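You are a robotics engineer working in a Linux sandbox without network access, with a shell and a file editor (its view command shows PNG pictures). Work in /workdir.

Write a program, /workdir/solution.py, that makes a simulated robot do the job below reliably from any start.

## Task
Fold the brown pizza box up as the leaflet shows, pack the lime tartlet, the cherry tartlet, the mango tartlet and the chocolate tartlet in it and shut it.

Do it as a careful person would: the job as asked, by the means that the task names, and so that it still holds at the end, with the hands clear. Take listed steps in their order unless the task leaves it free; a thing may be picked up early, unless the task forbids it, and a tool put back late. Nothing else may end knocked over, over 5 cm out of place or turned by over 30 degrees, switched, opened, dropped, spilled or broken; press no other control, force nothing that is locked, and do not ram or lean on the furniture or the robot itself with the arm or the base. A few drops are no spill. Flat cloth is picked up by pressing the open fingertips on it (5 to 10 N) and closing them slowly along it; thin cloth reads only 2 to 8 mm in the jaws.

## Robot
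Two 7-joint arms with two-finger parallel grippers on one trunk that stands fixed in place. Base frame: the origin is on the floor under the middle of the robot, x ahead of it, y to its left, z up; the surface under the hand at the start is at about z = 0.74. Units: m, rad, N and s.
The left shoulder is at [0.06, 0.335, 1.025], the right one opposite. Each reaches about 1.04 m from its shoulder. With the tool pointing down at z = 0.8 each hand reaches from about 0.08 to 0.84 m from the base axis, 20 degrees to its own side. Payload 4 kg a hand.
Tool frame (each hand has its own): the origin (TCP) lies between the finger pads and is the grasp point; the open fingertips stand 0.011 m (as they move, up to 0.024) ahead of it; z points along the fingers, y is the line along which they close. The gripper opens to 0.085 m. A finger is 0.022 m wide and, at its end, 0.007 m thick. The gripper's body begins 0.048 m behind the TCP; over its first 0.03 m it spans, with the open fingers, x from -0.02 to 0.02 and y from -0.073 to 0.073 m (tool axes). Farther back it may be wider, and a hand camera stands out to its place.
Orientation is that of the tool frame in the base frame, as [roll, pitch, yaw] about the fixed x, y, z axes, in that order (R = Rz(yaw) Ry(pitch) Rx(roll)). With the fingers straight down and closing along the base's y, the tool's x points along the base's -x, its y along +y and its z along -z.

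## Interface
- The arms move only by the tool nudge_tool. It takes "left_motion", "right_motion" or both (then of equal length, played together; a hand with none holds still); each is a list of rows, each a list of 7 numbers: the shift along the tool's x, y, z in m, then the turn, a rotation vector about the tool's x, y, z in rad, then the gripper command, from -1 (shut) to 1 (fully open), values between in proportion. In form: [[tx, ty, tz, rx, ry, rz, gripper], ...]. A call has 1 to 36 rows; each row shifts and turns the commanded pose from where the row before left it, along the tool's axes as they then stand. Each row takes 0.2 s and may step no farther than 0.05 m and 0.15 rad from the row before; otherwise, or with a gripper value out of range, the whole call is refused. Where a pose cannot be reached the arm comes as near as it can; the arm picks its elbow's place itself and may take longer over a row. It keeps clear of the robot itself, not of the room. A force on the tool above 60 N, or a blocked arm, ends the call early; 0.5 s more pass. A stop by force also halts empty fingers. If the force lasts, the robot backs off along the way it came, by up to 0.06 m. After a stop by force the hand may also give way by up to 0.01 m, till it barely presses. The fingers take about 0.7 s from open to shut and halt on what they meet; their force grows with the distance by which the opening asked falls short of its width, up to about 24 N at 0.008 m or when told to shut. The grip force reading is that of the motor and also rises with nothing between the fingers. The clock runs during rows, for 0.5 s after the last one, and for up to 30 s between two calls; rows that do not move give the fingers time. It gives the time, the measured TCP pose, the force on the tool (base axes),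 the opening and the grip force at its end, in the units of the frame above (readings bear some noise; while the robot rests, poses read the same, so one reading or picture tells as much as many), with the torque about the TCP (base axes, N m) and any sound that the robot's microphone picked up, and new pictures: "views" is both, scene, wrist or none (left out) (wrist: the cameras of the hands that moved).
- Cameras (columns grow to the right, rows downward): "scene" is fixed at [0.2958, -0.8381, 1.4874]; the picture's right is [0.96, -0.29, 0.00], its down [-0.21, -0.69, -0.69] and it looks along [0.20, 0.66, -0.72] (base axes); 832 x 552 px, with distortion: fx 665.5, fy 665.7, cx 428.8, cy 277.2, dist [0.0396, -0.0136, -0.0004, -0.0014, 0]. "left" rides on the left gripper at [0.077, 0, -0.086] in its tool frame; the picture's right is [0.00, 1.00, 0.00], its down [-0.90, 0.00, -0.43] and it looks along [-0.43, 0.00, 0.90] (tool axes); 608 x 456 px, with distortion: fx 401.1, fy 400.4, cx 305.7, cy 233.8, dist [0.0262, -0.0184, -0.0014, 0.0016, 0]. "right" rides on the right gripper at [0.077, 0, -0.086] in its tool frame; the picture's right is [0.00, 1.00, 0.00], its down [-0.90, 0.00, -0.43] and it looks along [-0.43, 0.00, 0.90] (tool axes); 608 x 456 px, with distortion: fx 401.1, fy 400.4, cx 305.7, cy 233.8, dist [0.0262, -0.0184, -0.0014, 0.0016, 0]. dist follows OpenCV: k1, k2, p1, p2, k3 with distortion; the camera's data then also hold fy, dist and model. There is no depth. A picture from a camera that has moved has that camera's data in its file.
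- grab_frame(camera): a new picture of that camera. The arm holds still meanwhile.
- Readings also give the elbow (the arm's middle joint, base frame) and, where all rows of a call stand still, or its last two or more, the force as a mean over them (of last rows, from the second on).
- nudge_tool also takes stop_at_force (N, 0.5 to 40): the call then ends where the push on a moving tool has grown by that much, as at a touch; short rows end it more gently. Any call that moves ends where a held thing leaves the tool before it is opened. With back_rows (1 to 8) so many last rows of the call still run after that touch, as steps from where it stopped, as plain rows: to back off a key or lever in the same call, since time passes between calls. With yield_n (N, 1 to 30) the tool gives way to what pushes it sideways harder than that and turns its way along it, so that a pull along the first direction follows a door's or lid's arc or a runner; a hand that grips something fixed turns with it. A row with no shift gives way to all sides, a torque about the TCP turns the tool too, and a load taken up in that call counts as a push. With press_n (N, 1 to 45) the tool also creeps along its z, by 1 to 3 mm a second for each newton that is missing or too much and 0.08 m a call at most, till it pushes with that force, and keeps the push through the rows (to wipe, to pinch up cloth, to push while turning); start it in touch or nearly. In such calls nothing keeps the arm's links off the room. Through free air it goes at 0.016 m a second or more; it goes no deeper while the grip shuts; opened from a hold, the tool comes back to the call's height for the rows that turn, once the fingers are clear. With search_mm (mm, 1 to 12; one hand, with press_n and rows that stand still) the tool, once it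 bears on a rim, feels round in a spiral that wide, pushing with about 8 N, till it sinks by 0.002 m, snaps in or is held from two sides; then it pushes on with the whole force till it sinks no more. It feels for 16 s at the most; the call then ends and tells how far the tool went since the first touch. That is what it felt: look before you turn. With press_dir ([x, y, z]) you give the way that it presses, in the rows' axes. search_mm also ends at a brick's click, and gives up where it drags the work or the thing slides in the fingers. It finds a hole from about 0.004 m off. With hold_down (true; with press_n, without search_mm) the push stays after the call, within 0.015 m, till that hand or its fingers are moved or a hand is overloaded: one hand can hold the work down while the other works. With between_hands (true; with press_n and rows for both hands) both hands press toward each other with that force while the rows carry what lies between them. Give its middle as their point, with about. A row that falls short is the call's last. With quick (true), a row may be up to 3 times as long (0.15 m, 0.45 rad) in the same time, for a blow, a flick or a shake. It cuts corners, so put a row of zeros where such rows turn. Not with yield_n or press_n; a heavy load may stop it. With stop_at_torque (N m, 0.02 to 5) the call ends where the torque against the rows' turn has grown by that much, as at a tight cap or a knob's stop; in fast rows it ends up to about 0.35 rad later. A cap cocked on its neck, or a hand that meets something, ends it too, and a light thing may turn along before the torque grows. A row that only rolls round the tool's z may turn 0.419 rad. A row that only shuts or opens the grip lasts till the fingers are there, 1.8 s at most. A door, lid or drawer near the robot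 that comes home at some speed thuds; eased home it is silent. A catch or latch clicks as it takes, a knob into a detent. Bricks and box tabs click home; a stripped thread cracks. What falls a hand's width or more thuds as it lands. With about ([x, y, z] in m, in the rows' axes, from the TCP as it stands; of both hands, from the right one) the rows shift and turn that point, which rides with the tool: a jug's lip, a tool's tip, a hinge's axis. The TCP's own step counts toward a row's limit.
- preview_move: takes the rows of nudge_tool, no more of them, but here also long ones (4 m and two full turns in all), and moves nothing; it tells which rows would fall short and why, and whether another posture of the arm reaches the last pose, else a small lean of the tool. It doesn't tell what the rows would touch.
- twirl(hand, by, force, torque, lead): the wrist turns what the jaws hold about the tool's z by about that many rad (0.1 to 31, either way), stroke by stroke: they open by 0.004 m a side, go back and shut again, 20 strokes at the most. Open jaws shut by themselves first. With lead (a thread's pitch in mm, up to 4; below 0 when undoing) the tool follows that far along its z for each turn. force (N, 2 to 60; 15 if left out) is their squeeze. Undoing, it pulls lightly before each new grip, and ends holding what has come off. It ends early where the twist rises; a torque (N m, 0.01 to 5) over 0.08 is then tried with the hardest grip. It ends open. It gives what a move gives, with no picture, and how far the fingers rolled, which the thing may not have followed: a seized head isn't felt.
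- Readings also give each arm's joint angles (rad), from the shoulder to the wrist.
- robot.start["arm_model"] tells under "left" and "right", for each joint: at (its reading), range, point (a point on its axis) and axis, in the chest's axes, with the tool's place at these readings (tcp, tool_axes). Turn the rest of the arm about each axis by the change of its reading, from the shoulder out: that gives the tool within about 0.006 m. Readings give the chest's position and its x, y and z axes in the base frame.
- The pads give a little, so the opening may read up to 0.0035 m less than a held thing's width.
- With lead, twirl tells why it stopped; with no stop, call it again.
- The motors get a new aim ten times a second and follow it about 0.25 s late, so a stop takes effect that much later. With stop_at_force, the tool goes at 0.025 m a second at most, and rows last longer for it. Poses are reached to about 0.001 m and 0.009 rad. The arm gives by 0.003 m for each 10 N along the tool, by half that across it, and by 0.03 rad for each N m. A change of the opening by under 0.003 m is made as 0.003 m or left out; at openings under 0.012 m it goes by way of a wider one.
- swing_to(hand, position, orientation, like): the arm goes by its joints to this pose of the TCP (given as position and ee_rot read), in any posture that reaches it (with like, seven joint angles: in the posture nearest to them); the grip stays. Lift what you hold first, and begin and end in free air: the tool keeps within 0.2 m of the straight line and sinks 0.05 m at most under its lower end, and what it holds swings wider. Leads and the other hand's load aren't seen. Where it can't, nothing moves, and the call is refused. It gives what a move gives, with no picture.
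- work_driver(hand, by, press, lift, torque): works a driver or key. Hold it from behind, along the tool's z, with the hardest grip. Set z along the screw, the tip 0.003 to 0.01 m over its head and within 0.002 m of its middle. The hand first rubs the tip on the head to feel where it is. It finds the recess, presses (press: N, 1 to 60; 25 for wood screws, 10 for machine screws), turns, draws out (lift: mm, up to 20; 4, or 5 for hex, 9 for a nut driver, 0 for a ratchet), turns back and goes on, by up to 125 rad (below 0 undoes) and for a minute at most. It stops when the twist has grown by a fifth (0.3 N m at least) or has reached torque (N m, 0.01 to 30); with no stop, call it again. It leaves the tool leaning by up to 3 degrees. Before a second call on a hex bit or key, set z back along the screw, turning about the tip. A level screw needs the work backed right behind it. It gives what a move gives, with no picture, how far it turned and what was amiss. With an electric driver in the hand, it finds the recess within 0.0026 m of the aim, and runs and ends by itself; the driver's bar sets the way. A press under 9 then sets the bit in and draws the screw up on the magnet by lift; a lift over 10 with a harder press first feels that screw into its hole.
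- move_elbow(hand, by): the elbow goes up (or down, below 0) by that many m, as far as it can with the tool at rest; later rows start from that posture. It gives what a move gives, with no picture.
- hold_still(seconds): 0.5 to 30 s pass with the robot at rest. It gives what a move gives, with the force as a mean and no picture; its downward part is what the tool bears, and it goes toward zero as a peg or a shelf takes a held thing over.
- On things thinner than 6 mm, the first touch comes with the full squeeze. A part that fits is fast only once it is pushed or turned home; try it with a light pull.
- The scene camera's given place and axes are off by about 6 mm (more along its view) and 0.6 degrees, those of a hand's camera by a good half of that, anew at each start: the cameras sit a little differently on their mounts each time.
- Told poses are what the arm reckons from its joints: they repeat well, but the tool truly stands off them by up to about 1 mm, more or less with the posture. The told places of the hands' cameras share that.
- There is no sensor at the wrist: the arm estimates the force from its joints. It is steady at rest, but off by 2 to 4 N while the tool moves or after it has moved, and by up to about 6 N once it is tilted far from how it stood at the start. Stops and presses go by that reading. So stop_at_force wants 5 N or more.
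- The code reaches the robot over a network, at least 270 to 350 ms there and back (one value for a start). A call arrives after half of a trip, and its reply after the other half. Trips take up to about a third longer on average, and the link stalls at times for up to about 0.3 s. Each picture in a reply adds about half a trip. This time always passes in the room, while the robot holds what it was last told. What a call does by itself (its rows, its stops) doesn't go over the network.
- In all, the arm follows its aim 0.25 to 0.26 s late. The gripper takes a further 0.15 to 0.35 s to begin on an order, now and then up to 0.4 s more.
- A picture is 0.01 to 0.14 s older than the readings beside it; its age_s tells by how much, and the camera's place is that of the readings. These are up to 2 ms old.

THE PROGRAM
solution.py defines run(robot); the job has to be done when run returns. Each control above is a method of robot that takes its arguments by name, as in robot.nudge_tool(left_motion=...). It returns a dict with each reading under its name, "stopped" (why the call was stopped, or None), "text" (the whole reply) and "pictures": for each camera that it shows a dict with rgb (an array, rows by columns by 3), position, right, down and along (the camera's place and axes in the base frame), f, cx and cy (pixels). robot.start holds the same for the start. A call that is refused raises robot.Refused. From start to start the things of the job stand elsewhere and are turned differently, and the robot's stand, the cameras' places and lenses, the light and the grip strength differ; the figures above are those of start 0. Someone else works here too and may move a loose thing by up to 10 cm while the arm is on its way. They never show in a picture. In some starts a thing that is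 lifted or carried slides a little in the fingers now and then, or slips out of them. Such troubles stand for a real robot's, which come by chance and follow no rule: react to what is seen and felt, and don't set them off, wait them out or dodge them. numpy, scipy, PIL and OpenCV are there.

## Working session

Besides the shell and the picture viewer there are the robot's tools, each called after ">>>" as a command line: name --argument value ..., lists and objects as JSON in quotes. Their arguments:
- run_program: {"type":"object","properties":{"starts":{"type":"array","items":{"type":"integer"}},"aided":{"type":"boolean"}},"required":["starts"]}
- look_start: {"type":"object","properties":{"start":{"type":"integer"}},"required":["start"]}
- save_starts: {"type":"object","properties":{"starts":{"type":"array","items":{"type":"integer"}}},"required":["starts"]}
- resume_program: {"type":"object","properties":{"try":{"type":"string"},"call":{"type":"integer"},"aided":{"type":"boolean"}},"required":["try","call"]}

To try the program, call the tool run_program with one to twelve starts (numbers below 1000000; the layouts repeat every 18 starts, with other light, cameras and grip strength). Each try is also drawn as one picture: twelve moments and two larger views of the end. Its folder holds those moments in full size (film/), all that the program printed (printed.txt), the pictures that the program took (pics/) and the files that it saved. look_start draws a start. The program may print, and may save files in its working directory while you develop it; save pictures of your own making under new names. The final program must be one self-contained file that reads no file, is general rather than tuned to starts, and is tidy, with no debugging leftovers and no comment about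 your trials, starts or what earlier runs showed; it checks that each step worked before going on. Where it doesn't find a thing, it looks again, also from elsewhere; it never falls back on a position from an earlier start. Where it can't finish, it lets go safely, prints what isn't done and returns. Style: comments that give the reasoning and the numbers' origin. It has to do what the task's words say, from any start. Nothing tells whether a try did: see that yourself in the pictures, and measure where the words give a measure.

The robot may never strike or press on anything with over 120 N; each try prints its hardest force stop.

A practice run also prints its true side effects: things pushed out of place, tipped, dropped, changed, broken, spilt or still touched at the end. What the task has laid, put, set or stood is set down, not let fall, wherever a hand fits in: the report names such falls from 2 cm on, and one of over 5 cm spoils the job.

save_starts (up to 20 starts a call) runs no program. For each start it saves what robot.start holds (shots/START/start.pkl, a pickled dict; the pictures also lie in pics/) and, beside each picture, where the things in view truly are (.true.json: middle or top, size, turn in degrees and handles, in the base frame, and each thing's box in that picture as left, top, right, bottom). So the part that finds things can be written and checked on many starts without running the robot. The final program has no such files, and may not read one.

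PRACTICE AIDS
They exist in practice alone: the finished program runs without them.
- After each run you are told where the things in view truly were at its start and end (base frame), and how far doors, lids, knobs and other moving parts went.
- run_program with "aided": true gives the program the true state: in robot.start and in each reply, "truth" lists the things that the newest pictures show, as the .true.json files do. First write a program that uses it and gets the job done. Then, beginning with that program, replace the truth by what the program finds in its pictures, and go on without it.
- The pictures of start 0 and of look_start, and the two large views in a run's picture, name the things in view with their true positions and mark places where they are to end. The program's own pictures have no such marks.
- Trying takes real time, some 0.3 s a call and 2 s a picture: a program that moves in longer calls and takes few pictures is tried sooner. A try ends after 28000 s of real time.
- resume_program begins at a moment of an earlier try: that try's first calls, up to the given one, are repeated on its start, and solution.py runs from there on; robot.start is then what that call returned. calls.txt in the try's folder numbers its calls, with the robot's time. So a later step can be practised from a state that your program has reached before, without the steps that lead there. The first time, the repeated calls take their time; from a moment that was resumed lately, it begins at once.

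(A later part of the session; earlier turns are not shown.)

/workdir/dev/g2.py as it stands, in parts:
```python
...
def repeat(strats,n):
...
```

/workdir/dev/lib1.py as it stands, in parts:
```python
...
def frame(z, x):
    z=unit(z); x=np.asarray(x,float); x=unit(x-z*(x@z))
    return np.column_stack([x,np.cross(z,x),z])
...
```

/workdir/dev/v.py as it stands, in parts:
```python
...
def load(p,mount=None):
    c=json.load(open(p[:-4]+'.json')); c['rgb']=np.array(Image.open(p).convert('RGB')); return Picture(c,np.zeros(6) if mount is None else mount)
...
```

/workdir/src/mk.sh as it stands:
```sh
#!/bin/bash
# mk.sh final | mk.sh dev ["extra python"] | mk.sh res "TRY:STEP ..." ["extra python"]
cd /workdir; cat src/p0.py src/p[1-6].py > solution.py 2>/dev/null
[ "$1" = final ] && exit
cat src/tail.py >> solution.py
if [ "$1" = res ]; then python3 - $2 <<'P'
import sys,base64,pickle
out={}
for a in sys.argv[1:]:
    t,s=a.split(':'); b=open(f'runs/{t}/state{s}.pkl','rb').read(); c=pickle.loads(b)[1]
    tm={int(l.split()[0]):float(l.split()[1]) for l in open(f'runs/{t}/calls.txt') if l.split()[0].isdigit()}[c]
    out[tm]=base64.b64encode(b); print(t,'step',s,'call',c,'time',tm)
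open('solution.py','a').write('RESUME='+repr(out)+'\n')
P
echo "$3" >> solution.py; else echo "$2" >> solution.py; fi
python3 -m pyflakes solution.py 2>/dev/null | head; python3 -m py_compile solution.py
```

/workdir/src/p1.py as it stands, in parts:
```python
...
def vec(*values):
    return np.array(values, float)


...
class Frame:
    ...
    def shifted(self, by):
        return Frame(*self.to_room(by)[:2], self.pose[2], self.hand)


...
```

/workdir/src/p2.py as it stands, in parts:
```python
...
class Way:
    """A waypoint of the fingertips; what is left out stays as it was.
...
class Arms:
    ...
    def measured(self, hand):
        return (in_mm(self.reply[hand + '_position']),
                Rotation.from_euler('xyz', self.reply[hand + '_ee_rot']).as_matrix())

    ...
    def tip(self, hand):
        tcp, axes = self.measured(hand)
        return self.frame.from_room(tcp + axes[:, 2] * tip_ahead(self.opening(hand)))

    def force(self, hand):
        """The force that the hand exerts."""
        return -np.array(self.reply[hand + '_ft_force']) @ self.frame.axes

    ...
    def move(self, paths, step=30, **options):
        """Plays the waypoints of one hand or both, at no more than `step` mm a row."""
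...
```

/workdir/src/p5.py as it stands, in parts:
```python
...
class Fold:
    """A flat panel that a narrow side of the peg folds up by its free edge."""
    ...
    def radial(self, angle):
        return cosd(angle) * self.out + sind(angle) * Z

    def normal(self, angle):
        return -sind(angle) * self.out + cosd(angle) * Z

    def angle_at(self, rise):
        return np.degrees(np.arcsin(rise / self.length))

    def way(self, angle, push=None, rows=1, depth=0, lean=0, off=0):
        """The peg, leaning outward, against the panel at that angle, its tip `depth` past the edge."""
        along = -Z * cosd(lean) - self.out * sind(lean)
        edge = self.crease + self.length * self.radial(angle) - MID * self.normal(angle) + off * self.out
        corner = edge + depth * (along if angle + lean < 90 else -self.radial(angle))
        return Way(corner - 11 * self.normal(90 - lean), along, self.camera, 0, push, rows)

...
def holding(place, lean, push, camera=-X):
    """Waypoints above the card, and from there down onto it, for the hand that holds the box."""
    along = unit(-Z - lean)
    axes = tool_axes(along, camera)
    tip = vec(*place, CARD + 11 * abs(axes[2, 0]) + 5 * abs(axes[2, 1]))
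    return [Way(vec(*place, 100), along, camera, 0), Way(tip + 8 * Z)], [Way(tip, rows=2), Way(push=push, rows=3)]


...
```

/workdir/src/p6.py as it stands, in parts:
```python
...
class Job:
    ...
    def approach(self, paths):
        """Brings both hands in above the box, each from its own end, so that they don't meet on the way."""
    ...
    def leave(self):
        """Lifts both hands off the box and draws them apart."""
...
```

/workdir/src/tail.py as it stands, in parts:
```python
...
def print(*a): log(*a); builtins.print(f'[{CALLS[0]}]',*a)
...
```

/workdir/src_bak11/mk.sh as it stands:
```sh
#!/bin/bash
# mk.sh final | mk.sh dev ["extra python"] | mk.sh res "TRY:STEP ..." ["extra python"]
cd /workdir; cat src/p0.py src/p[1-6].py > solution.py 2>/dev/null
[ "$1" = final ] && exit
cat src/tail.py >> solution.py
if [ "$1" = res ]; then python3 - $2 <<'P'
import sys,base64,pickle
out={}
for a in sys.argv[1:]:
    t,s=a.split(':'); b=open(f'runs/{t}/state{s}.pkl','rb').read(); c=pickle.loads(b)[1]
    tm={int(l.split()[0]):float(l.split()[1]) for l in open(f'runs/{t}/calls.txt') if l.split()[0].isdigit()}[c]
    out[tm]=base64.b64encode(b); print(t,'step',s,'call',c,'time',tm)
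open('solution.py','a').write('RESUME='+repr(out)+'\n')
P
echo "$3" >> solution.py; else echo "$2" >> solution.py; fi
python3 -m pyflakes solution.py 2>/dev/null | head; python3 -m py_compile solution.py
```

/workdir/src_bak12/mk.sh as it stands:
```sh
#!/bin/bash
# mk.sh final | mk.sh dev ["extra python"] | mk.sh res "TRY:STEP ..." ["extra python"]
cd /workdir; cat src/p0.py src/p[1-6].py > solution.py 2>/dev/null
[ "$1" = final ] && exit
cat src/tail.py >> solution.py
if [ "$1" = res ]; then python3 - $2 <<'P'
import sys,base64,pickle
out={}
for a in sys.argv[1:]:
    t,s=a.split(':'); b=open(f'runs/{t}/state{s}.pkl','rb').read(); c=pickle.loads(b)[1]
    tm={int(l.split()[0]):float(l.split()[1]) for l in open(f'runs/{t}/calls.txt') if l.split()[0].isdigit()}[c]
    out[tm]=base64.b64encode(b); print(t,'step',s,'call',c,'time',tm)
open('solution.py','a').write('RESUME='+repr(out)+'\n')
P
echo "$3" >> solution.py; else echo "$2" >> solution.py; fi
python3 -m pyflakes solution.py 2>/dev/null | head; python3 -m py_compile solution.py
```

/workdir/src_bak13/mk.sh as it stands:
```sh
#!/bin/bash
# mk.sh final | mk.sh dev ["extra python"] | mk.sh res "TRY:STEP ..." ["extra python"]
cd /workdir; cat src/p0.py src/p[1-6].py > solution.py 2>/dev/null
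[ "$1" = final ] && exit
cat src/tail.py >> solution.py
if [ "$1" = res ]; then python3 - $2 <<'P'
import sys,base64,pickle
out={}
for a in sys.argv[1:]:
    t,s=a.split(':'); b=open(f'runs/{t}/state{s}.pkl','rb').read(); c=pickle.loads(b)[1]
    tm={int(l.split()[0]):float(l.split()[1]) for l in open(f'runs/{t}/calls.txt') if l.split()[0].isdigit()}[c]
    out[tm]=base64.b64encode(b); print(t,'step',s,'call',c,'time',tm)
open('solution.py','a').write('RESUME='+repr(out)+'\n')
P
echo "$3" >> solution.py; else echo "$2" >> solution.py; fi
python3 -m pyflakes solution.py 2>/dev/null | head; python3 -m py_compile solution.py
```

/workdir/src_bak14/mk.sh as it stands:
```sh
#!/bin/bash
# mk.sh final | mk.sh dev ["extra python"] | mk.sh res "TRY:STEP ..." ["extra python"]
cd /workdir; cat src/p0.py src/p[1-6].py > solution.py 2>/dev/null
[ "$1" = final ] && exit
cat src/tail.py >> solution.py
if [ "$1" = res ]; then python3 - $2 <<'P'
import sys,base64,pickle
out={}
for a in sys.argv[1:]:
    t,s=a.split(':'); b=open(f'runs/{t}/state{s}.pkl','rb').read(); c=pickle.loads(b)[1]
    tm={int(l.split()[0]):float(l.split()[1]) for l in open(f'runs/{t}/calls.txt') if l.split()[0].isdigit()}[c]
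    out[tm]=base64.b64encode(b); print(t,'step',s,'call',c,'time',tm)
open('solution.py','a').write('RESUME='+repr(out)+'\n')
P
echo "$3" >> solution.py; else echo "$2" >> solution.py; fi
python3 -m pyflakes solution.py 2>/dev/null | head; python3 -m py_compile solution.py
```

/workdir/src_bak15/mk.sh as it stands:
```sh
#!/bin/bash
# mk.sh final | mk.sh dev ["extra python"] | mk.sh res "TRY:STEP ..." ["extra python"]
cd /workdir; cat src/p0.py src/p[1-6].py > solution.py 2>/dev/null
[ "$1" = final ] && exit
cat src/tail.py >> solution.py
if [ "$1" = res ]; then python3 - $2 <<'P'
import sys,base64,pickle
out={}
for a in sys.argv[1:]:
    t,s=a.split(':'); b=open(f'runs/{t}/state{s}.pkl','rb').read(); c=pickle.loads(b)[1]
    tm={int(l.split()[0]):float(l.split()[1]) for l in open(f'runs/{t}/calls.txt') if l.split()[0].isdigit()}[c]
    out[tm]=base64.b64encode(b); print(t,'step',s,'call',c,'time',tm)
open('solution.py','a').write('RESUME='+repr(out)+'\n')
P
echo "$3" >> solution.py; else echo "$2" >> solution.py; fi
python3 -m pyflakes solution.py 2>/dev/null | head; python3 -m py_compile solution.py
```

```bash
cd /workdir && for r in 103_start253 103_start216 103_start250; do echo == $r; grep -A5 "slipped off" runs/$r/log.txt | grep -E "refine|LOOK" | cut -c1-120; done; python3 - <<'E'
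import glob,re
rows=[]
for f in sorted(glob.glob('runs/10[3-9]_start*/log.txt')+glob.glob('runs/110*/log.txt')+glob.glob('runs/094*/log.txt')):
    L=open(f).read().split('\n'); step=None; b=[]
    for l in L:
        m=re.search(r'STEP (\d+)',l)
        if m: step=int(m[1])
        if 'bite<' in l and step in(8,9):
            v=[[float(x) for x in s.split()] for s in re.findall(r'\[([-\d\. ]+)\]',l)[1:5]]
            p=(v[0],v[1]) if abs(v[0][0])>100 else (v[2],v[3]); b.append((step,p))
    for s in(8,9):
        q=[p for t,p in b if t==s]
        if len(q)>=5: rows.append((s,f[5:17],q))
for s,n,q in sorted(rows,key=lambda r:(r[0],abs(r[2][4][1][0]))):
    if s==8: print(s,n,'touch z',q[0][0][2],q[3][0][2],'Fz',q[3][1][2],'Fx',q[3][1][0],'first z',q[1][0][2],'end',q[4])
E
```

```text
== 103_start253
[95]   refine 0.98 [504.1 -94.    0.8] {'floor': np.float64(35.8), 'near wing': np.float64(-1.7)}
[95]   LOOK box[504.1 -94.    0.8] floor=35.8/None near wing=-1.7/None bias1.1 | 
[105]   refine 0.98 [504.4 -94.3   0.8] {'floor': np.float64(35.2), 'near wing': np.float64(-0.8)}
[105]   LOOK box[504.4 -94.3   0.8] floor=35.2/None near wing=-0.8/None bias1.1 | 
== 103_start216
[109]   refine 1.00 [502.4  73.5  -0. ] {'floor': np.float64(36.9), 'near wing': np.float64(5.7)}
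[109]   LOOK box[502.4  73.5  -0. ] floor=36.9/None near wing=5.7/None bias2.1 | 
== 103_start250
[120]   refine 1.00 [541.4 -75.    0.2] {'floor': np.float64(36.7), 'near wing': np.float64(4.2)}
[120]   LOOK box[541.4 -75.    0.2] floor=36.7/None near wing=4.2/None bias1.3 | 
8 103_start253 touch z 1.0 1.0 Fz -6.9 Fx 19.6 first z 2.4 end ([-113.0, 239.0, 17.1], [0.2, 0.6, 0.3])
8 103_start216 touch z 0.7 0.5 Fz -5.2 Fx 18.5 first z 1.7 end ([-114.6, 238.7, 18.1], [-0.5, 1.2, 0.3])
8 103_start250 touch z 0.3 0.3 Fz -3.6 Fx 21.2 first z 2.2 end ([-112.8, 237.1, 18.8], [-0.9, 0.1, 0.9])
8 103_start255 touch z -2.2 -2.7 Fz 1.8 Fx 18.8 first z 2.1 end ([-126.4, 241.0, 18.3], [13.4, 0.3, -2.1])
8 106_start267 touch z -2.2 -2.5 Fz 0.6 Fx 18.7 first z 2.4 end ([-125.3, 242.2, 19.2], [13.4, 0.0, -2.9])
8 106_start257 touch z -2.4 -2.4 Fz -0.5 Fx 20.7 first z 1.7 end ([-126.9, 241.9, 18.2], [14.0, 0.8, -0.3])
8 094_start221 touch z -2.3 -2.1 Fz 0.4 Fx 22.0 first z 1.6 end ([-125.5, 241.9, 20.4], [15.4, 1.2, -4.8])
8 106_start258 touch z -1.6 -1.9 Fz 0.3 Fx 20.1 first z 3.2 end ([-126.7, 243.0, 19.4], [15.4, -1.4, -3.4])
8 094_start231 touch z -1.9 -2.2 Fz 1.2 Fx 19.1 first z 3.1 end ([-127.0, 241.8, 18.3], [15.5, -0.7, -2.0])
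8 106_start259 touch z -2.3 -3.5 Fz 0.6 Fx 21.3 first z 2.1 end ([-126.0, 242.1, 18.9], [15.5, 0.1, -3.2])
8 106_start263 touch z 0.1 0.1 Fz -2.7 Fx 19.3 first z 3.3 end ([-128.8, 241.6, 17.3], [15.6, -1.5, -2.2])
8 106_start266 touch z -2.3 -3.5 Fz -0.8 Fx 20.7 first z 1.9 end ([-125.4, 241.1, 19.7], [15.7, 1.2, -5.7])
8 094_start203 touch z -3.1 -2.9 Fz -0.1 Fx 21.0 first z 2.0 end ([-126.5, 240.9, 18.1], [15.9, 2.5, -1.9])
8 094_start226 touch z -1.8 -1.8 Fz -0.1 Fx 21.3 first z 1.7 end ([-125.7, 241.9, 20.2], [16.0, 0.6, -2.3])
8 094_start223 touch z -2.5 -3.0 Fz 3.7 Fx 19.9 first z 1.9 end ([-126.6, 241.0, 18.4], [16.1, -0.4, 2.2])
8 106_start256 touch z 0.1 0.1 Fz -3.0 Fx 18.9 first z 2.8 end ([-128.6, 242.0, 17.7], [16.3, 0.1, 0.7])
8 106_start262 touch z -2.3 -2.3 Fz -2.0 Fx 21.0 first z 1.9 end ([-127.0, 241.9, 17.9], [16.3, -1.1, -3.5])
8 094_start228 touch z 0.2 0.2 Fz -4.0 Fx 18.7 first z 2.3 end ([-129.7, 242.4, 16.6], [16.5, -0.6, -0.9])
8 103_start247 touch z -0.6 -0.4 Fz -2.5 Fx 20.2 first z 3.0 end ([-128.2, 242.1, 17.4], [16.6, 1.0, -2.8])
8 106_start261 touch z -2.6 -3.2 Fz -0.9 Fx 21.1 first z 1.8 end ([-127.0, 241.6, 17.8], [16.6, 1.0, -1.4])
8 103_start241 touch z -2.8 -3.1 Fz -1.6 Fx 21.9 first z 1.3 end ([-125.9, 241.2, 18.7], [16.7, 0.8, -5.4])
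8 103_start254 touch z 0.1 -0.1 Fz -2.5 Fx 22.7 first z 2.3 end ([-128.5, 241.9, 18.0], [17.1, -1.4, -3.1])
8 106_start260 touch z 0.6 0.5 Fz -3.4 Fx 22.5 first z 3.1 end ([-128.5, 243.1, 17.9], [17.2, -1.1, 1.8])
8 106_start265 touch z -0.1 0.1 Fz -2.4 Fx 20.3 first z 2.3 end ([-129.3, 242.0, 16.6], [17.7, -1.5, -0.9])
8 094_start233 touch z -2.3 -2.7 Fz 0.5 Fx 21.7 first z 2.0 end ([-126.3, 241.1, 18.8], [18.0, 1.7, -3.2])
8 106_start264 touch z 0.2 0.3 Fz -4.0 Fx 22.4 first z 2.5 end ([-128.8, 240.7, 17.4], [18.1, 0.7, -0.5])
8 103_start252 touch z 0.2 0.3 Fz -2.9 Fx 21.3 first z 2.9 end ([-129.2, 242.3, 17.3], [18.6, -2.6, 0.9])
8 094_start216 touch z 0.6 0.6 Fz -4.8 Fx 19.8 first z 2.4 end ([-129.8, 242.9, 16.7], [18.8, -1.3, -0.2])
```

```bash
cd /workdir && python3 - <<'E'
import pickle
for k in (8,):
    i,c,d,a=pickle.load(open(f'runs/103_start253/state{k}.pkl','rb')); print(i,c,list(d))
E
cat > dev/b1.py <<'E'
def EXP(job,first):
    a=job.arms; across=-1; fold=Fold((across*87,243),across*X,35.5,-X,6); hand=job.front; out=fold.out
    hold = holding((-40 * across, 243), 0.15 * X, vec(8 * across, 0, -36))
    outside = fold.way(0, off=7)
    job.approach({job.rear: hold[0], hand: [Way(vec(*outside.tip[:2], 100), -Z, fold.camera, 0), Way(outside.tip + 8 * Z)]})
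    a.move({job.rear: hold[1], hand: [fold.way(0, -4 * Z, 3, off=5)]})
    def bite(squeeze,lean,rise=8,rep=1):
        W=lambda *p,**k: fold.way(*p,lean=lean,**k)
        def lifting(angle): return (-squeeze*fold.radial(angle)+fold.lift*min(1,0.13+0.095*angle)*fold.normal(angle))
        a.move({hand:[W(0,-4*Z,2,off=3),Way(rows=2),W(0,-4*Z),Way(push=-squeeze*out-3*Z,rows=3),Way(rows=2)]})
        t0=a.tip(hand); f0=a.force(hand); miss=(t0-W(0).tip)@out; a.frame=a.frame.shifted(miss*out)
        angles=fold.angle_at(np.repeat(np.r_[0,0,np.arange(1,min(rise,6)),np.arange(6,rise,2),rise],rep))
        a.move({hand:[W(0,-squeeze*out-3*Z,2)]+[W(x,lifting(x)) for x in angles]})
        t1=a.tip(hand); f1=a.force(hand); ax=a.measured(hand)[1][:,2]@a.frame.axes
        ok=f1@out<-0.3*squeeze
        if ok:
            back=np.linspace(1,0.35,5)[1:]*angles[-1]
            a.move({hand:[W(x,-0.7*squeeze*fold.radial(x)) for x in back]+[W(back[-1],rows=3,off=4)]})
        else:
            a.move({hand:[Way(t1+10*Z),Way(outside.tip+20*Z),Way(outside.tip+3*Z),W(0,-4*Z,3,off=5)]})
        print('B',squeeze,lean,rep,'ok' if ok else 'SLIP',t0,f0,t1,f1,'tilt',np.degrees(ax[:2]))
    for r in range(4):
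        for v in ((21,0),(25,0),(21,-2),(21,1.5),(17,0)): bite(*v)
    return False
E
src/mk.sh res "103_start253:8" "$(cat dev/b1.py)"
```

```text
8 85 ['mounts', 'box', 'table', 'front', 'rear', 'tartlets', 'sighted', 'fallen', 'bias', 'extra']
103_start253 step 8 call 85 time 348.2
```

>>> resume_program --try "103_start253" --call 85

```text
start 253: the program ran to its end; ended at 525 s after 63 calls; force stops 0; side effects: pie box lid is still touched; picture: runs/112_start253/film.png
truly, at the start (base frame, m): brown pizza box middle [0.507, -0.097, 0.741], turned 6.0 degrees; lime tartlet middle [0.431, 0.328, 0.755], turned 153.0 degrees; brown pizza box inside top [0.507, -0.095, 0.743], turned 6.0 degrees; cherry tartlet middle [0.34, -0.35, 0.755], turned 63.0 degrees; mango tartlet middle [0.617, 0.35, 0.755], turned -73.0 degrees; chocolate tartlet middle [0.653, -0.421, 0.755], turned 80.0 degrees; brown pizza box lid middle [0.483, 0.133, 0.741], turned to 0.0 degrees (shut 90.0, open 0.0); brown pizza box right lid wing middle [0.586, 0.147, 0.741], turned to 0.0 degrees (shut 90.0, open 0.0); brown pizza box lid flap middle [0.472, 0.241, 0.741], turned to 0.0 degrees (shut 90.0, open 0.0); brown pizza box back wall middle [0.495, 0.021, 0.741], turned to -0.0 degrees (shut 90.0, open 0.0); brown pizza box left lid wing middle [0.38, 0.125, 0.741], turned to 0.0 degrees (shut 90.0, open 0.0); brown pizza box wall top middle [0.522, -0.239, 0.741], turned to 0.0 degrees (shut 90.0, open 0.0); brown pizza box front wall middle [0.52, -0.215, 0.741], turned to -0.0 degrees (shut 90.0, open 0.0); brown pizza box right back ear middle [0.607, 0.032, 0.741], turned to 0.0 degrees (shut 90.0, open 0.0); brown pizza box inner wall middle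 [0.525, -0.264, 0.741], turned to 0.0 degrees (shut 90.0, open 0.0); brown pizza box left front ear middle [0.407, -0.228, 0.741], turned to -0.0 degrees (shut 90.0, open 0.0)
truly, at the end (base frame, m): brown pizza box middle [0.507, -0.077, 0.801], turned 1.0 degrees; lime tartlet middle [0.431, 0.328, 0.755], turned 153.0 degrees; brown pizza box inside top [0.507, -0.074, 0.801], turned 1.0 degrees; cherry tartlet middle [0.34, -0.35, 0.755], turned 63.0 degrees; mango tartlet middle [0.617, 0.35, 0.755], turned -73.0 degrees; chocolate tartlet middle [0.653, -0.421, 0.755], turned 80.0 degrees; brown pizza box left lid wing middle [0.4, 0.136, 0.742], turned to 0.7 degrees (shut 90.0, open 0.0); brown pizza box lid middle [0.504, 0.134, 0.741], turned to 0.1 degrees (shut 90.0, open 0.0); brown pizza box right lid wing middle [0.607, 0.139, 0.742], turned to 0.5 degrees (shut 90.0, open 0.0); brown pizza box lid flap middle [0.502, 0.243, 0.741], turned to 0.3 degrees (shut 90.0, open 0.0); brown pizza box back wall middle [0.506, 0.021, 0.741], turned to 37.6 degrees (shut 90.0, open 0.0); brown pizza box right back ear middle [0.573, 0.013, 0.759], turned to 84.3 degrees (shut 90.0, open 0.0); brown pizza box left back ear middle [0.438, 0.011, 0.759], turned to 84.6 degrees (shut 90.0, open 0.0); brown pizza box right side middle [0.599, -0.062, 0.818], turned to 89.1 degrees (shut 90.0, open 0.0); brown pizza box left side middle [0.415, -0.065, 0.818], turned to 89.4 degrees (shut 90.0, open 0.0); brown pizza box wall top middle [0.508, -0.124, 0.892], turned to 90.7 degrees (shut 90.0, open 0.0)
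truly, parts that move: brown pizza box lid turns from 90 (shut) to 0 (open) degrees: 0 at the start, -0.6 to 0.9 on the way, 0.1 at the end; brown pizza box right lid wing turns from 90 (shut) to 0 (open) degrees: 0 at the start, 0 to 0.5 on the way, 0.5 at the end; brown pizza box lid flap turns from 90 (shut) to 0 (open) degrees: 0 at the start, 0 to 0.3 on the way, 0.3 at the end; brown pizza box back wall turns from 90 (shut) to 0 (open) degrees: -0 at the start, -0.2 to 90.7 on the way, 37.6 at the end; brown pizza box left lid wing turns from 90 (shut) to 0 (open) degrees: 0 at the start, 0 to 9.6 on the way, 0.7 at the end; brown pizza box wall top turns from 90 (shut) to 0 (open) degrees: 0 at the start, 0 to 97.8 on the way, 90.7 at the end; brown pizza box front wall turns from 90 (shut) to 0 (open) degrees: -0 at the start, -0.1 to 92.6 on the way, 89.3 at the end; brown pizza box right back ear turns from 90 (shut) to 0 (open) degrees: 0 at the start, -30.4 to 143.4 on the way, 84.3 at the end
[91] B 21 0 1 ok [-131.8  243.     1. ] [18.5  0.1 -6. ] [-132.9  242.7    5.8] [20.4 -0.8  2.8] tilt [-0.5 -0.4]
[94] B 25 0 1 ok [-133.2  243.3    1. ] [24.5 -0.8 -4.9] [-132.8  243.3    6.1] [24.3 -1.2  1.8] tilt [-0.4 -0.1]
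[97] B 21 -2 1 ok [-133.5  243.1    1.3] [20.9 -0.2 -5.2] [-132.8  243.2    6.5] [20.2 -1.2  3.2] tilt [-2.3 -0. ]
[100] B 21 1.5 1 ok [-133.1  243.3    1.2] [22.6  2.4 -8.2] [-133.2  243.4    5.3] [22.5 -0.4  2.4] tilt [1.1 0. ]
[103] B 17 0 1 ok [-134.   243.9    1.2] [16.9  1.8 -8.4] [-132.7  243.7    5.7] [16.  -1.6  3.5] tilt [-0.2 -0. ]
[106] B 21 0 1 ok [-133.3  243.9    0.9] [19.8  0.9 -5.1] [-132.9  244.     6.2] [20.3 -0.8  3.5] tilt [-0.5 -0.2]
[109] B 25 0 1 ok [-133.2  244.     0.9] [26.2  2.6 -6.5] [-132.7  243.9    5.5] [25.4 -0.9  2.5] tilt [-0.5 -0.1]
[112] B 21 -2 1 ok [-133.3  244.2    1.4] [22.8  0.6 -5.8] [-132.8  244.1    6.1] [21.2 -1.8  3.2] tilt [-2.4 -0.1]
[115] B 21 1.5 1 ok [-133.   244.7    1.1] [21.   0.5 -6.6] [-133.1  244.6    5. ] [20.8 -0.4  3.4] tilt [1.2 0.1]
[118] B 17 0 1 ok [-133.8  244.4    1. ] [18.   0.4 -7.3] [-133.2  244.5    4.7] [17.  -1.6  2.4] tilt [-0.4  0. ]
[121] B 21 0 1 ok [-133.5  243.9    1. ] [23.3  1.3 -7.7] [-132.9  243.7    5.5] [22.5 -0.5  2.2] tilt [-0.5 -0.3]
[124] B 25 0 1 ok [-133.2  244.1    0.9] [27.4  2.  -6.6] [-132.6  244.1    5.3] [27.1 -0.4  2.1] tilt [-0.5 -0.1]
[127] B 21 -2 1 ok [-133.   244.4    1.4] [22.8  3.  -7.9] [-132.8  244.3    6.2] [22.9  0.9  2.4] tilt [-2.2  0. ]
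[130] B 21 1.5 1 ok [-133.4  244.1    0.9] [22.4  1.7 -9.8] [-132.7  243.9    5.5] [22.3 -0.6  2. ] tilt [ 1.  -0.1]
[133] B 17 0 1 ok [-133.5  244.4    1. ] [16.6  2.  -7.7] [-133.   244.3    5.7] [16.5 -1.   3.5] tilt [-0.5 -0.1]
[136] B 21 0 1 ok [-133.3  244.5    0.7] [21.7  1.2 -6. ] [-133.   244.6    5.5] [22.9 -0.7  2.1] tilt [-0.6 -0.1]
[139] B 25 0 1 ok [-133.3  244.2    0.8] [28.2  2.8 -7.9] [-133.1  244.5    5.2] [27.4 -1.   2. ] tilt [-0.5 -0. ]
[142] B 21 -2 1 ok [-133.5  244.     1.4] [23.2  2.5 -7.5] [-133.1  244.1    5.1] [24.3  1.   2.8] tilt [-2.3 -0.2]
[145] B 21 1.5 1 ok [-133.4  243.9    1.2] [23.4  1.9 -7.8] [-133.   244.1    4.7] [24.3  1.   2.8] tilt [ 0.8 -0. ]
[148] B 17 0 1 ok [-133.5  244.5    0.9] [18.5  1.1 -6.9] [-133.1  244.6    4.8] [17.5 -0.4  4.3] tilt [-0.3 -0.1]
```

```bash
cd /workdir && cat > dev/b2.py <<'E'
def EXP(job,first):
    a=job.arms; across=-1; fold=Fold((across*87,243),across*X,35.5,-X,6); hand=job.front; out=fold.out
    hold = holding((-40 * across, 243), 0.15 * X, vec(8 * across, 0, -36))
    outside = fold.way(0, off=7)
    job.approach({job.rear: hold[0], hand: [Way(vec(*outside.tip[:2], 100), -Z, fold.camera, 0), Way(outside.tip + 8 * Z)]})
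    a.move({job.rear: hold[1], hand: [fold.way(0, -4 * Z, 3, off=5)]})
    try: job.bite(hand,fold,21,RISES); print('ok',a.tip(hand))
    except Trouble as t: print(t,a.tip(hand))
    job.leave()
    return False
E
src/mk.sh res "103_start253:8" "$(cat dev/b2.py; echo 'RISES=(3,20)')"
```

```text
103_start253 step 8 call 85 time 348.2
```

>>> resume_program --try "103_start253" --call 85

```text
start 253: the program ran to its end; ended at 378 s after 10 calls; force stops 0; side effects: none; picture: runs/113_start253/film.png
truly, at the start (base frame, m): brown pizza box middle [0.507, -0.097, 0.741], turned 6.0 degrees; lime tartlet middle [0.431, 0.328, 0.755], turned 153.0 degrees; brown pizza box inside top [0.507, -0.095, 0.743], turned 6.0 degrees; cherry tartlet middle [0.34, -0.35, 0.755], turned 63.0 degrees; mango tartlet middle [0.617, 0.35, 0.755], turned -73.0 degrees; chocolate tartlet middle [0.653, -0.421, 0.755], turned 80.0 degrees; brown pizza box lid middle [0.483, 0.133, 0.741], turned to 0.0 degrees (shut 90.0, open 0.0); brown pizza box right lid wing middle [0.586, 0.147, 0.741], turned to 0.0 degrees (shut 90.0, open 0.0); brown pizza box lid flap middle [0.472, 0.241, 0.741], turned to 0.0 degrees (shut 90.0, open 0.0); brown pizza box back wall middle [0.495, 0.021, 0.741], turned to -0.0 degrees (shut 90.0, open 0.0); brown pizza box left lid wing middle [0.38, 0.125, 0.741], turned to 0.0 degrees (shut 90.0, open 0.0); brown pizza box wall top middle [0.522, -0.239, 0.741], turned to 0.0 degrees (shut 90.0, open 0.0); brown pizza box front wall middle [0.52, -0.215, 0.741], turned to -0.0 degrees (shut 90.0, open 0.0); brown pizza box right back ear middle [0.607, 0.032, 0.741], turned to 0.0 degrees (shut 90.0, open 0.0); brown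 pizza box inner wall middle [0.525, -0.264, 0.741], turned to 0.0 degrees (shut 90.0, open 0.0); brown pizza box left front ear middle [0.407, -0.228, 0.741], turned to -0.0 degrees (shut 90.0, open 0.0)
truly, at the end (base frame, m): brown pizza box middle [0.505, -0.077, 0.8], turned 1.0 degrees; lime tartlet middle [0.431, 0.328, 0.755], turned 153.0 degrees; brown pizza box inside top [0.505, -0.075, 0.8], turned 1.0 degrees; cherry tartlet middle [0.34, -0.35, 0.755], turned 63.0 degrees; mango tartlet middle [0.617, 0.35, 0.755], turned -73.0 degrees; chocolate tartlet middle [0.653, -0.421, 0.755], turned 80.0 degrees; brown pizza box left side middle [0.413, -0.066, 0.817], turned to 89.6 degrees (shut 90.0, open 0.0); brown pizza box left back ear middle [0.436, 0.011, 0.759], turned to 84.8 degrees (shut 90.0, open 0.0); brown pizza box lid flap middle [0.5, 0.243, 0.742], turned to 0.2 degrees (shut 90.0, open 0.0); brown pizza box wall top middle [0.506, -0.126, 0.89], turned to 90.8 degrees (shut 90.0, open 0.0); brown pizza box inner wall middle [0.506, -0.136, 0.871], turned to 88.2 degrees (shut 90.0, open 0.0); brown pizza box front wall middle [0.506, -0.142, 0.875], turned to 89.3 degrees (shut 90.0, open 0.0); brown pizza box left lid wing middle [0.398, 0.136, 0.744], turned to 6.5 degrees (shut 90.0, open 0.0); brown pizza box back wall middle [0.503, 0.021, 0.742], turned to 37.6 degrees (shut 90.0, open 0.0); brown pizza box lid middle [0.502, 0.134, 0.742], turned to -0.7 degrees (shut 90.0, open 0.0); brown pizza box right lid wing middle [0.605, 0.139, 0.742], turned to 0.3 degrees (shut 90.0, open 0.0)
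truly, parts that move: brown pizza box lid turns from 90 (shut) to 0 (open) degrees: 0 at the start, -0.7 to 0.1 on the way, -0.7 at the end; brown pizza box right lid wing turns from 90 (shut) to 0 (open) degrees: 0 at the start, 0 to 0.3 on the way, 0.3 at the end; brown pizza box lid flap turns from 90 (shut) to 0 (open) degrees: 0 at the start, 0 to 0.2 on the way, 0.2 at the end; brown pizza box back wall turns from 90 (shut) to 0 (open) degrees: -0 at the start, -0 to 38.3 on the way, 37.6 at the end; brown pizza box left lid wing turns from 90 (shut) to 0 (open) degrees: 0 at the start, 0 to 21.6 on the way, 6.5 at the end; brown pizza box wall top turns from 90 (shut) to 0 (open) degrees: 0 at the start, 0 to 90.8 on the way, 90.8 at the end; brown pizza box front wall turns from 90 (shut) to 0 (open) degrees: -0 at the start, -0 to 89.3 on the way, 89.3 at the end; brown pizza box right back ear turns from 90 (shut) to 0 (open) degrees: 0 at the start, 0 to 84.6 on the way, 84.5 at the end
[94] ok [-137.7  242.5    5.6]
```

```bash
cd /workdir && grep bite runs/113_start253/log.txt | cut -c1-140; src/mk.sh res "103_start253:8" "$(cat dev/b2.py; echo 'RISES=(3,13,20)')"
```

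```text
[89] 360s bite<EXP:1244 l[ 40.2 242.3   3.8] F[ -6.8   0.8 -34.8] r[-131.8  243.     1. ] F[18.5  0.1 -6. ]
[90] 362s bite<EXP:1251 l[ 38.6 242.3   3.8] F[ -7.    1.  -34.9] r[-133.3  242.8    2. ] F[20.4 -0.1  1.4]
[91] 364s bite<EXP:1256 l[ 38.5 242.3   3.8] F[ -6.4   0.8 -35.4] r[-137.9  242.2    1. ] F[-1.4 -0.2 -1.1]
[92] 367s bite<EXP:1244 l[ 38.6 242.3   3.8] F[ -7.1   0.9 -34.7] r[-133.4  243.2    0.9] F[19.4  0.7 -6.3]
[93] 372s bite<EXP:1251 l[ 38.6 242.3   3.8] F[ -7.    0.9 -34.9] r[-131.2  242.7   13.8] F[17.2 -1.4  1.9]
[94] 374s bite<EXP:1256 l[ 38.6 242.3   3.8] F[ -6.7   0.9 -35.2] r[-137.7  242.5    5.6] F[-0.6  0.1  0.2]
103_start253 step 8 call 85 time 348.2
```

>>> resume_program --try "103_start253" --call 85

```text
start 253: the program ran to its end; ended at 387 s after 13 calls; force stops 0; side effects: none; picture: runs/114_start253/film.png
truly, at the start (base frame, m): brown pizza box middle [0.507, -0.097, 0.741], turned 6.0 degrees; lime tartlet middle [0.431, 0.328, 0.755], turned 153.0 degrees; brown pizza box inside top [0.507, -0.095, 0.743], turned 6.0 degrees; cherry tartlet middle [0.34, -0.35, 0.755], turned 63.0 degrees; mango tartlet middle [0.617, 0.35, 0.755], turned -73.0 degrees; chocolate tartlet middle [0.653, -0.421, 0.755], turned 80.0 degrees; brown pizza box lid middle [0.483, 0.133, 0.741], turned to 0.0 degrees (shut 90.0, open 0.0); brown pizza box right lid wing middle [0.586, 0.147, 0.741], turned to 0.0 degrees (shut 90.0, open 0.0); brown pizza box lid flap middle [0.472, 0.241, 0.741], turned to 0.0 degrees (shut 90.0, open 0.0); brown pizza box back wall middle [0.495, 0.021, 0.741], turned to -0.0 degrees (shut 90.0, open 0.0); brown pizza box left lid wing middle [0.38, 0.125, 0.741],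 turned to 0.0 degrees (shut 90.0, open 0.0); brown pizza box wall top middle [0.522, -0.239, 0.741], turned to 0.0 degrees (shut 90.0, open 0.0); brown pizza box front wall middle [0.52, -0.215, 0.741], turned to -0.0 degrees (shut 90.0, open 0.0); brown pizza box right back ear middle [0.607, 0.032, 0.741], turned to 0.0 degrees (shut 90.0, open 0.0); brown pizza box inner wall middle [0.525, -0.264, 0.741], turned to 0.0 degrees (shut 90.0, open 0.0); brown pizza box left front ear middle [0.407, -0.228, 0.741], turned to -0.0 degrees (shut 90.0, open 0.0)
truly, at the end (base frame, m): brown pizza box middle [0.505, -0.077, 0.8], turned 1.0 degrees; lime tartlet middle [0.431, 0.328, 0.755], turned 153.0 degrees; brown pizza box inside top [0.505, -0.075, 0.8], turned 1.0 degrees; cherry tartlet middle [0.34, -0.35, 0.755], turned 63.0 degrees; mango tartlet middle [0.617, 0.35, 0.755], turned -73.0 degrees; chocolate tartlet middle [0.653, -0.421, 0.755], turned 80.0 degrees; brown pizza box left side middle [0.413, -0.065, 0.817], turned to 89.6 degrees (shut 90.0, open 0.0); brown pizza box left back ear middle [0.436, 0.011, 0.759], turned to 84.9 degrees (shut 90.0, open 0.0); brown pizza box lid flap middle [0.5, 0.243, 0.742], turned to 0.2 degrees (shut 90.0, open 0.0); brown pizza box wall top middle [0.506, -0.125, 0.891], turned to 90.8 degrees (shut 90.0, open 0.0); brown pizza box inner wall middle [0.506, -0.135, 0.872], turned to 88.2 degrees (shut 90.0, open 0.0); brown pizza box front wall middle [0.506, -0.141, 0.876], turned to 89.3 degrees (shut 90.0, open 0.0); brown pizza box left lid wing middle [0.398, 0.136, 0.745], turned to 9.8 degrees (shut 90.0, open 0.0); brown pizza box lid middle [0.502, 0.134, 0.742], turned to -0.7 degrees (shut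 90.0, open 0.0); brown pizza box back wall middle [0.504, 0.021, 0.742], turned to 37.8 degrees (shut 90.0, open 0.0); brown pizza box right lid wing middle [0.605, 0.139, 0.742], turned to 0.4 degrees (shut 90.0, open 0.0)
truly, parts that move: brown pizza box lid turns from 90 (shut) to 0 (open) degrees: 0 at the start, -0.7 to 0.1 on the way, -0.7 at the end; brown pizza box right lid wing turns from 90 (shut) to 0 (open) degrees: 0 at the start, 0 to 0.4 on the way, 0.4 at the end; brown pizza box lid flap turns from 90 (shut) to 0 (open) degrees: 0 at the start, 0 to 0.2 on the way, 0.2 at the end; brown pizza box back wall turns from 90 (shut) to 0 (open) degrees: -0 at the start, -0 to 38.3 on the way, 37.8 at the end; brown pizza box left lid wing turns from 90 (shut) to 0 (open) degrees: 0 at the start, 0 to 27.5 on the way, 9.8 at the end; brown pizza box wall top turns from 90 (shut) to 0 (open) degrees: 0 at the start, 0 to 90.8 on the way, 90.8 at the end; brown pizza box front wall turns from 90 (shut) to 0 (open) degrees: -0 at the start, -0 to 89.3 on the way, 89.3 at the end; brown pizza box right back ear turns from 90 (shut) to 0 (open) degrees: 0 at the start, 0 to 84.6 on the way, 84.5 at the end
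[97] ok [-137.4  242.7    6.1]
```

```bash
cd /workdir && grep bite runs/114_start253/log.txt | cut -c1-140
```

```text
[89] 360s bite<EXP:1244 l[ 40.5 242.5   3.8] F[ -7.4   1.5 -34.6] r[-131.8  242.5    1. ] F[17.5  1.  -4.8]
[90] 362s bite<EXP:1251 l[ 38.7 242.5   3.8] F[ -7.2   1.6 -34.6] r[-133.4  242.3    2.6] F[18.7  0.1  2.1]
[91] 364s bite<EXP:1256 l[ 38.7 242.5   3.8] F[ -6.7   1.4 -35.4] r[-136.6  242.7    1. ] F[-2.3 -0.9 -1.1]
[92] 367s bite<EXP:1244 l[ 38.7 242.5   3.8] F[ -7.4   1.5 -34.7] r[-133.5  242.7    1. ] F[18.2 -0.6 -4.3]
[93] 371s bite<EXP:1251 l[ 38.8 242.5   3.8] F[ -7.3   1.6 -34.7] r[-132.4  242.9    8.5] F[17.2 -1.2  3.9]
[94] 373s bite<EXP:1256 l[ 38.8 242.5   3.8] F[ -6.9   1.5 -35.1] r[-137.9  242.7    4. ] F[-1.3  0.3  0.7]
[95] 376s bite<EXP:1244 l[ 38.8 242.5   3.8] F[ -7.5   1.5 -34.4] r[-133.4  243.     0.9] F[19.2  1.  -5.7]
[96] 381s bite<EXP:1251 l[ 38.7 242.5   3.8] F[ -7.6   1.5 -34.5] r[-129.9  242.7   16.3] F[16.5 -2.   0. ]
[97] 383s bite<EXP:1256 l[ 38.8 242.5   3.8] F[ -7.1   1.5 -35.1] r[-137.4  242.7    6.1] F[-1.9  1.3  0.2]
```

```bash
cd /workdir; md5sum solution.py dev/final_111.py; cat src/mk.sh; wc -l src/*.py; diff -r src src_bak15 && echo same
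```

```text
cb8fb72ee3667bd12eac3258cbc4fac1  solution.py
709565bb690dd9b0be2c3c9e206e43a0  dev/final_111.py
#!/bin/bash
# mk.sh final | mk.sh dev ["extra python"] | mk.sh res "TRY:STEP ..." ["extra python"]
cd /workdir; cat src/p0.py src/p[1-6].py > solution.py 2>/dev/null
[ "$1" = final ] && exit
cat src/tail.py >> solution.py
if [ "$1" = res ]; then python3 - $2 <<'P'
import sys,base64,pickle
out={}
for a in sys.argv[1:]:
    t,s=a.split(':'); b=open(f'runs/{t}/state{s}.pkl','rb').read(); c=pickle.loads(b)[1]
    tm={int(l.split()[0]):float(l.split()[1]) for l in open(f'runs/{t}/calls.txt') if l.split()[0].isdigit()}[c]
    out[tm]=base64.b64encode(b); print(t,'step',s,'call',c,'time',tm)
open('solution.py','a').write('RESUME='+repr(out)+'\n')
P
echo "$3" >> solution.py; else echo "$2" >> solution.py; fi
python3 -m pyflakes solution.py 2>/dev/null | head; python3 -m py_compile solution.py
   13 src/p0.py
   74 src/p1.py
  184 src/p2.py
  254 src/p3.py
  129 src/p4.py
  126 src/p5.py
  851 src/p6.py
   16 src/t1.py
   22 src/t2.py
   91 src/tail.py
 1760 total
same
```

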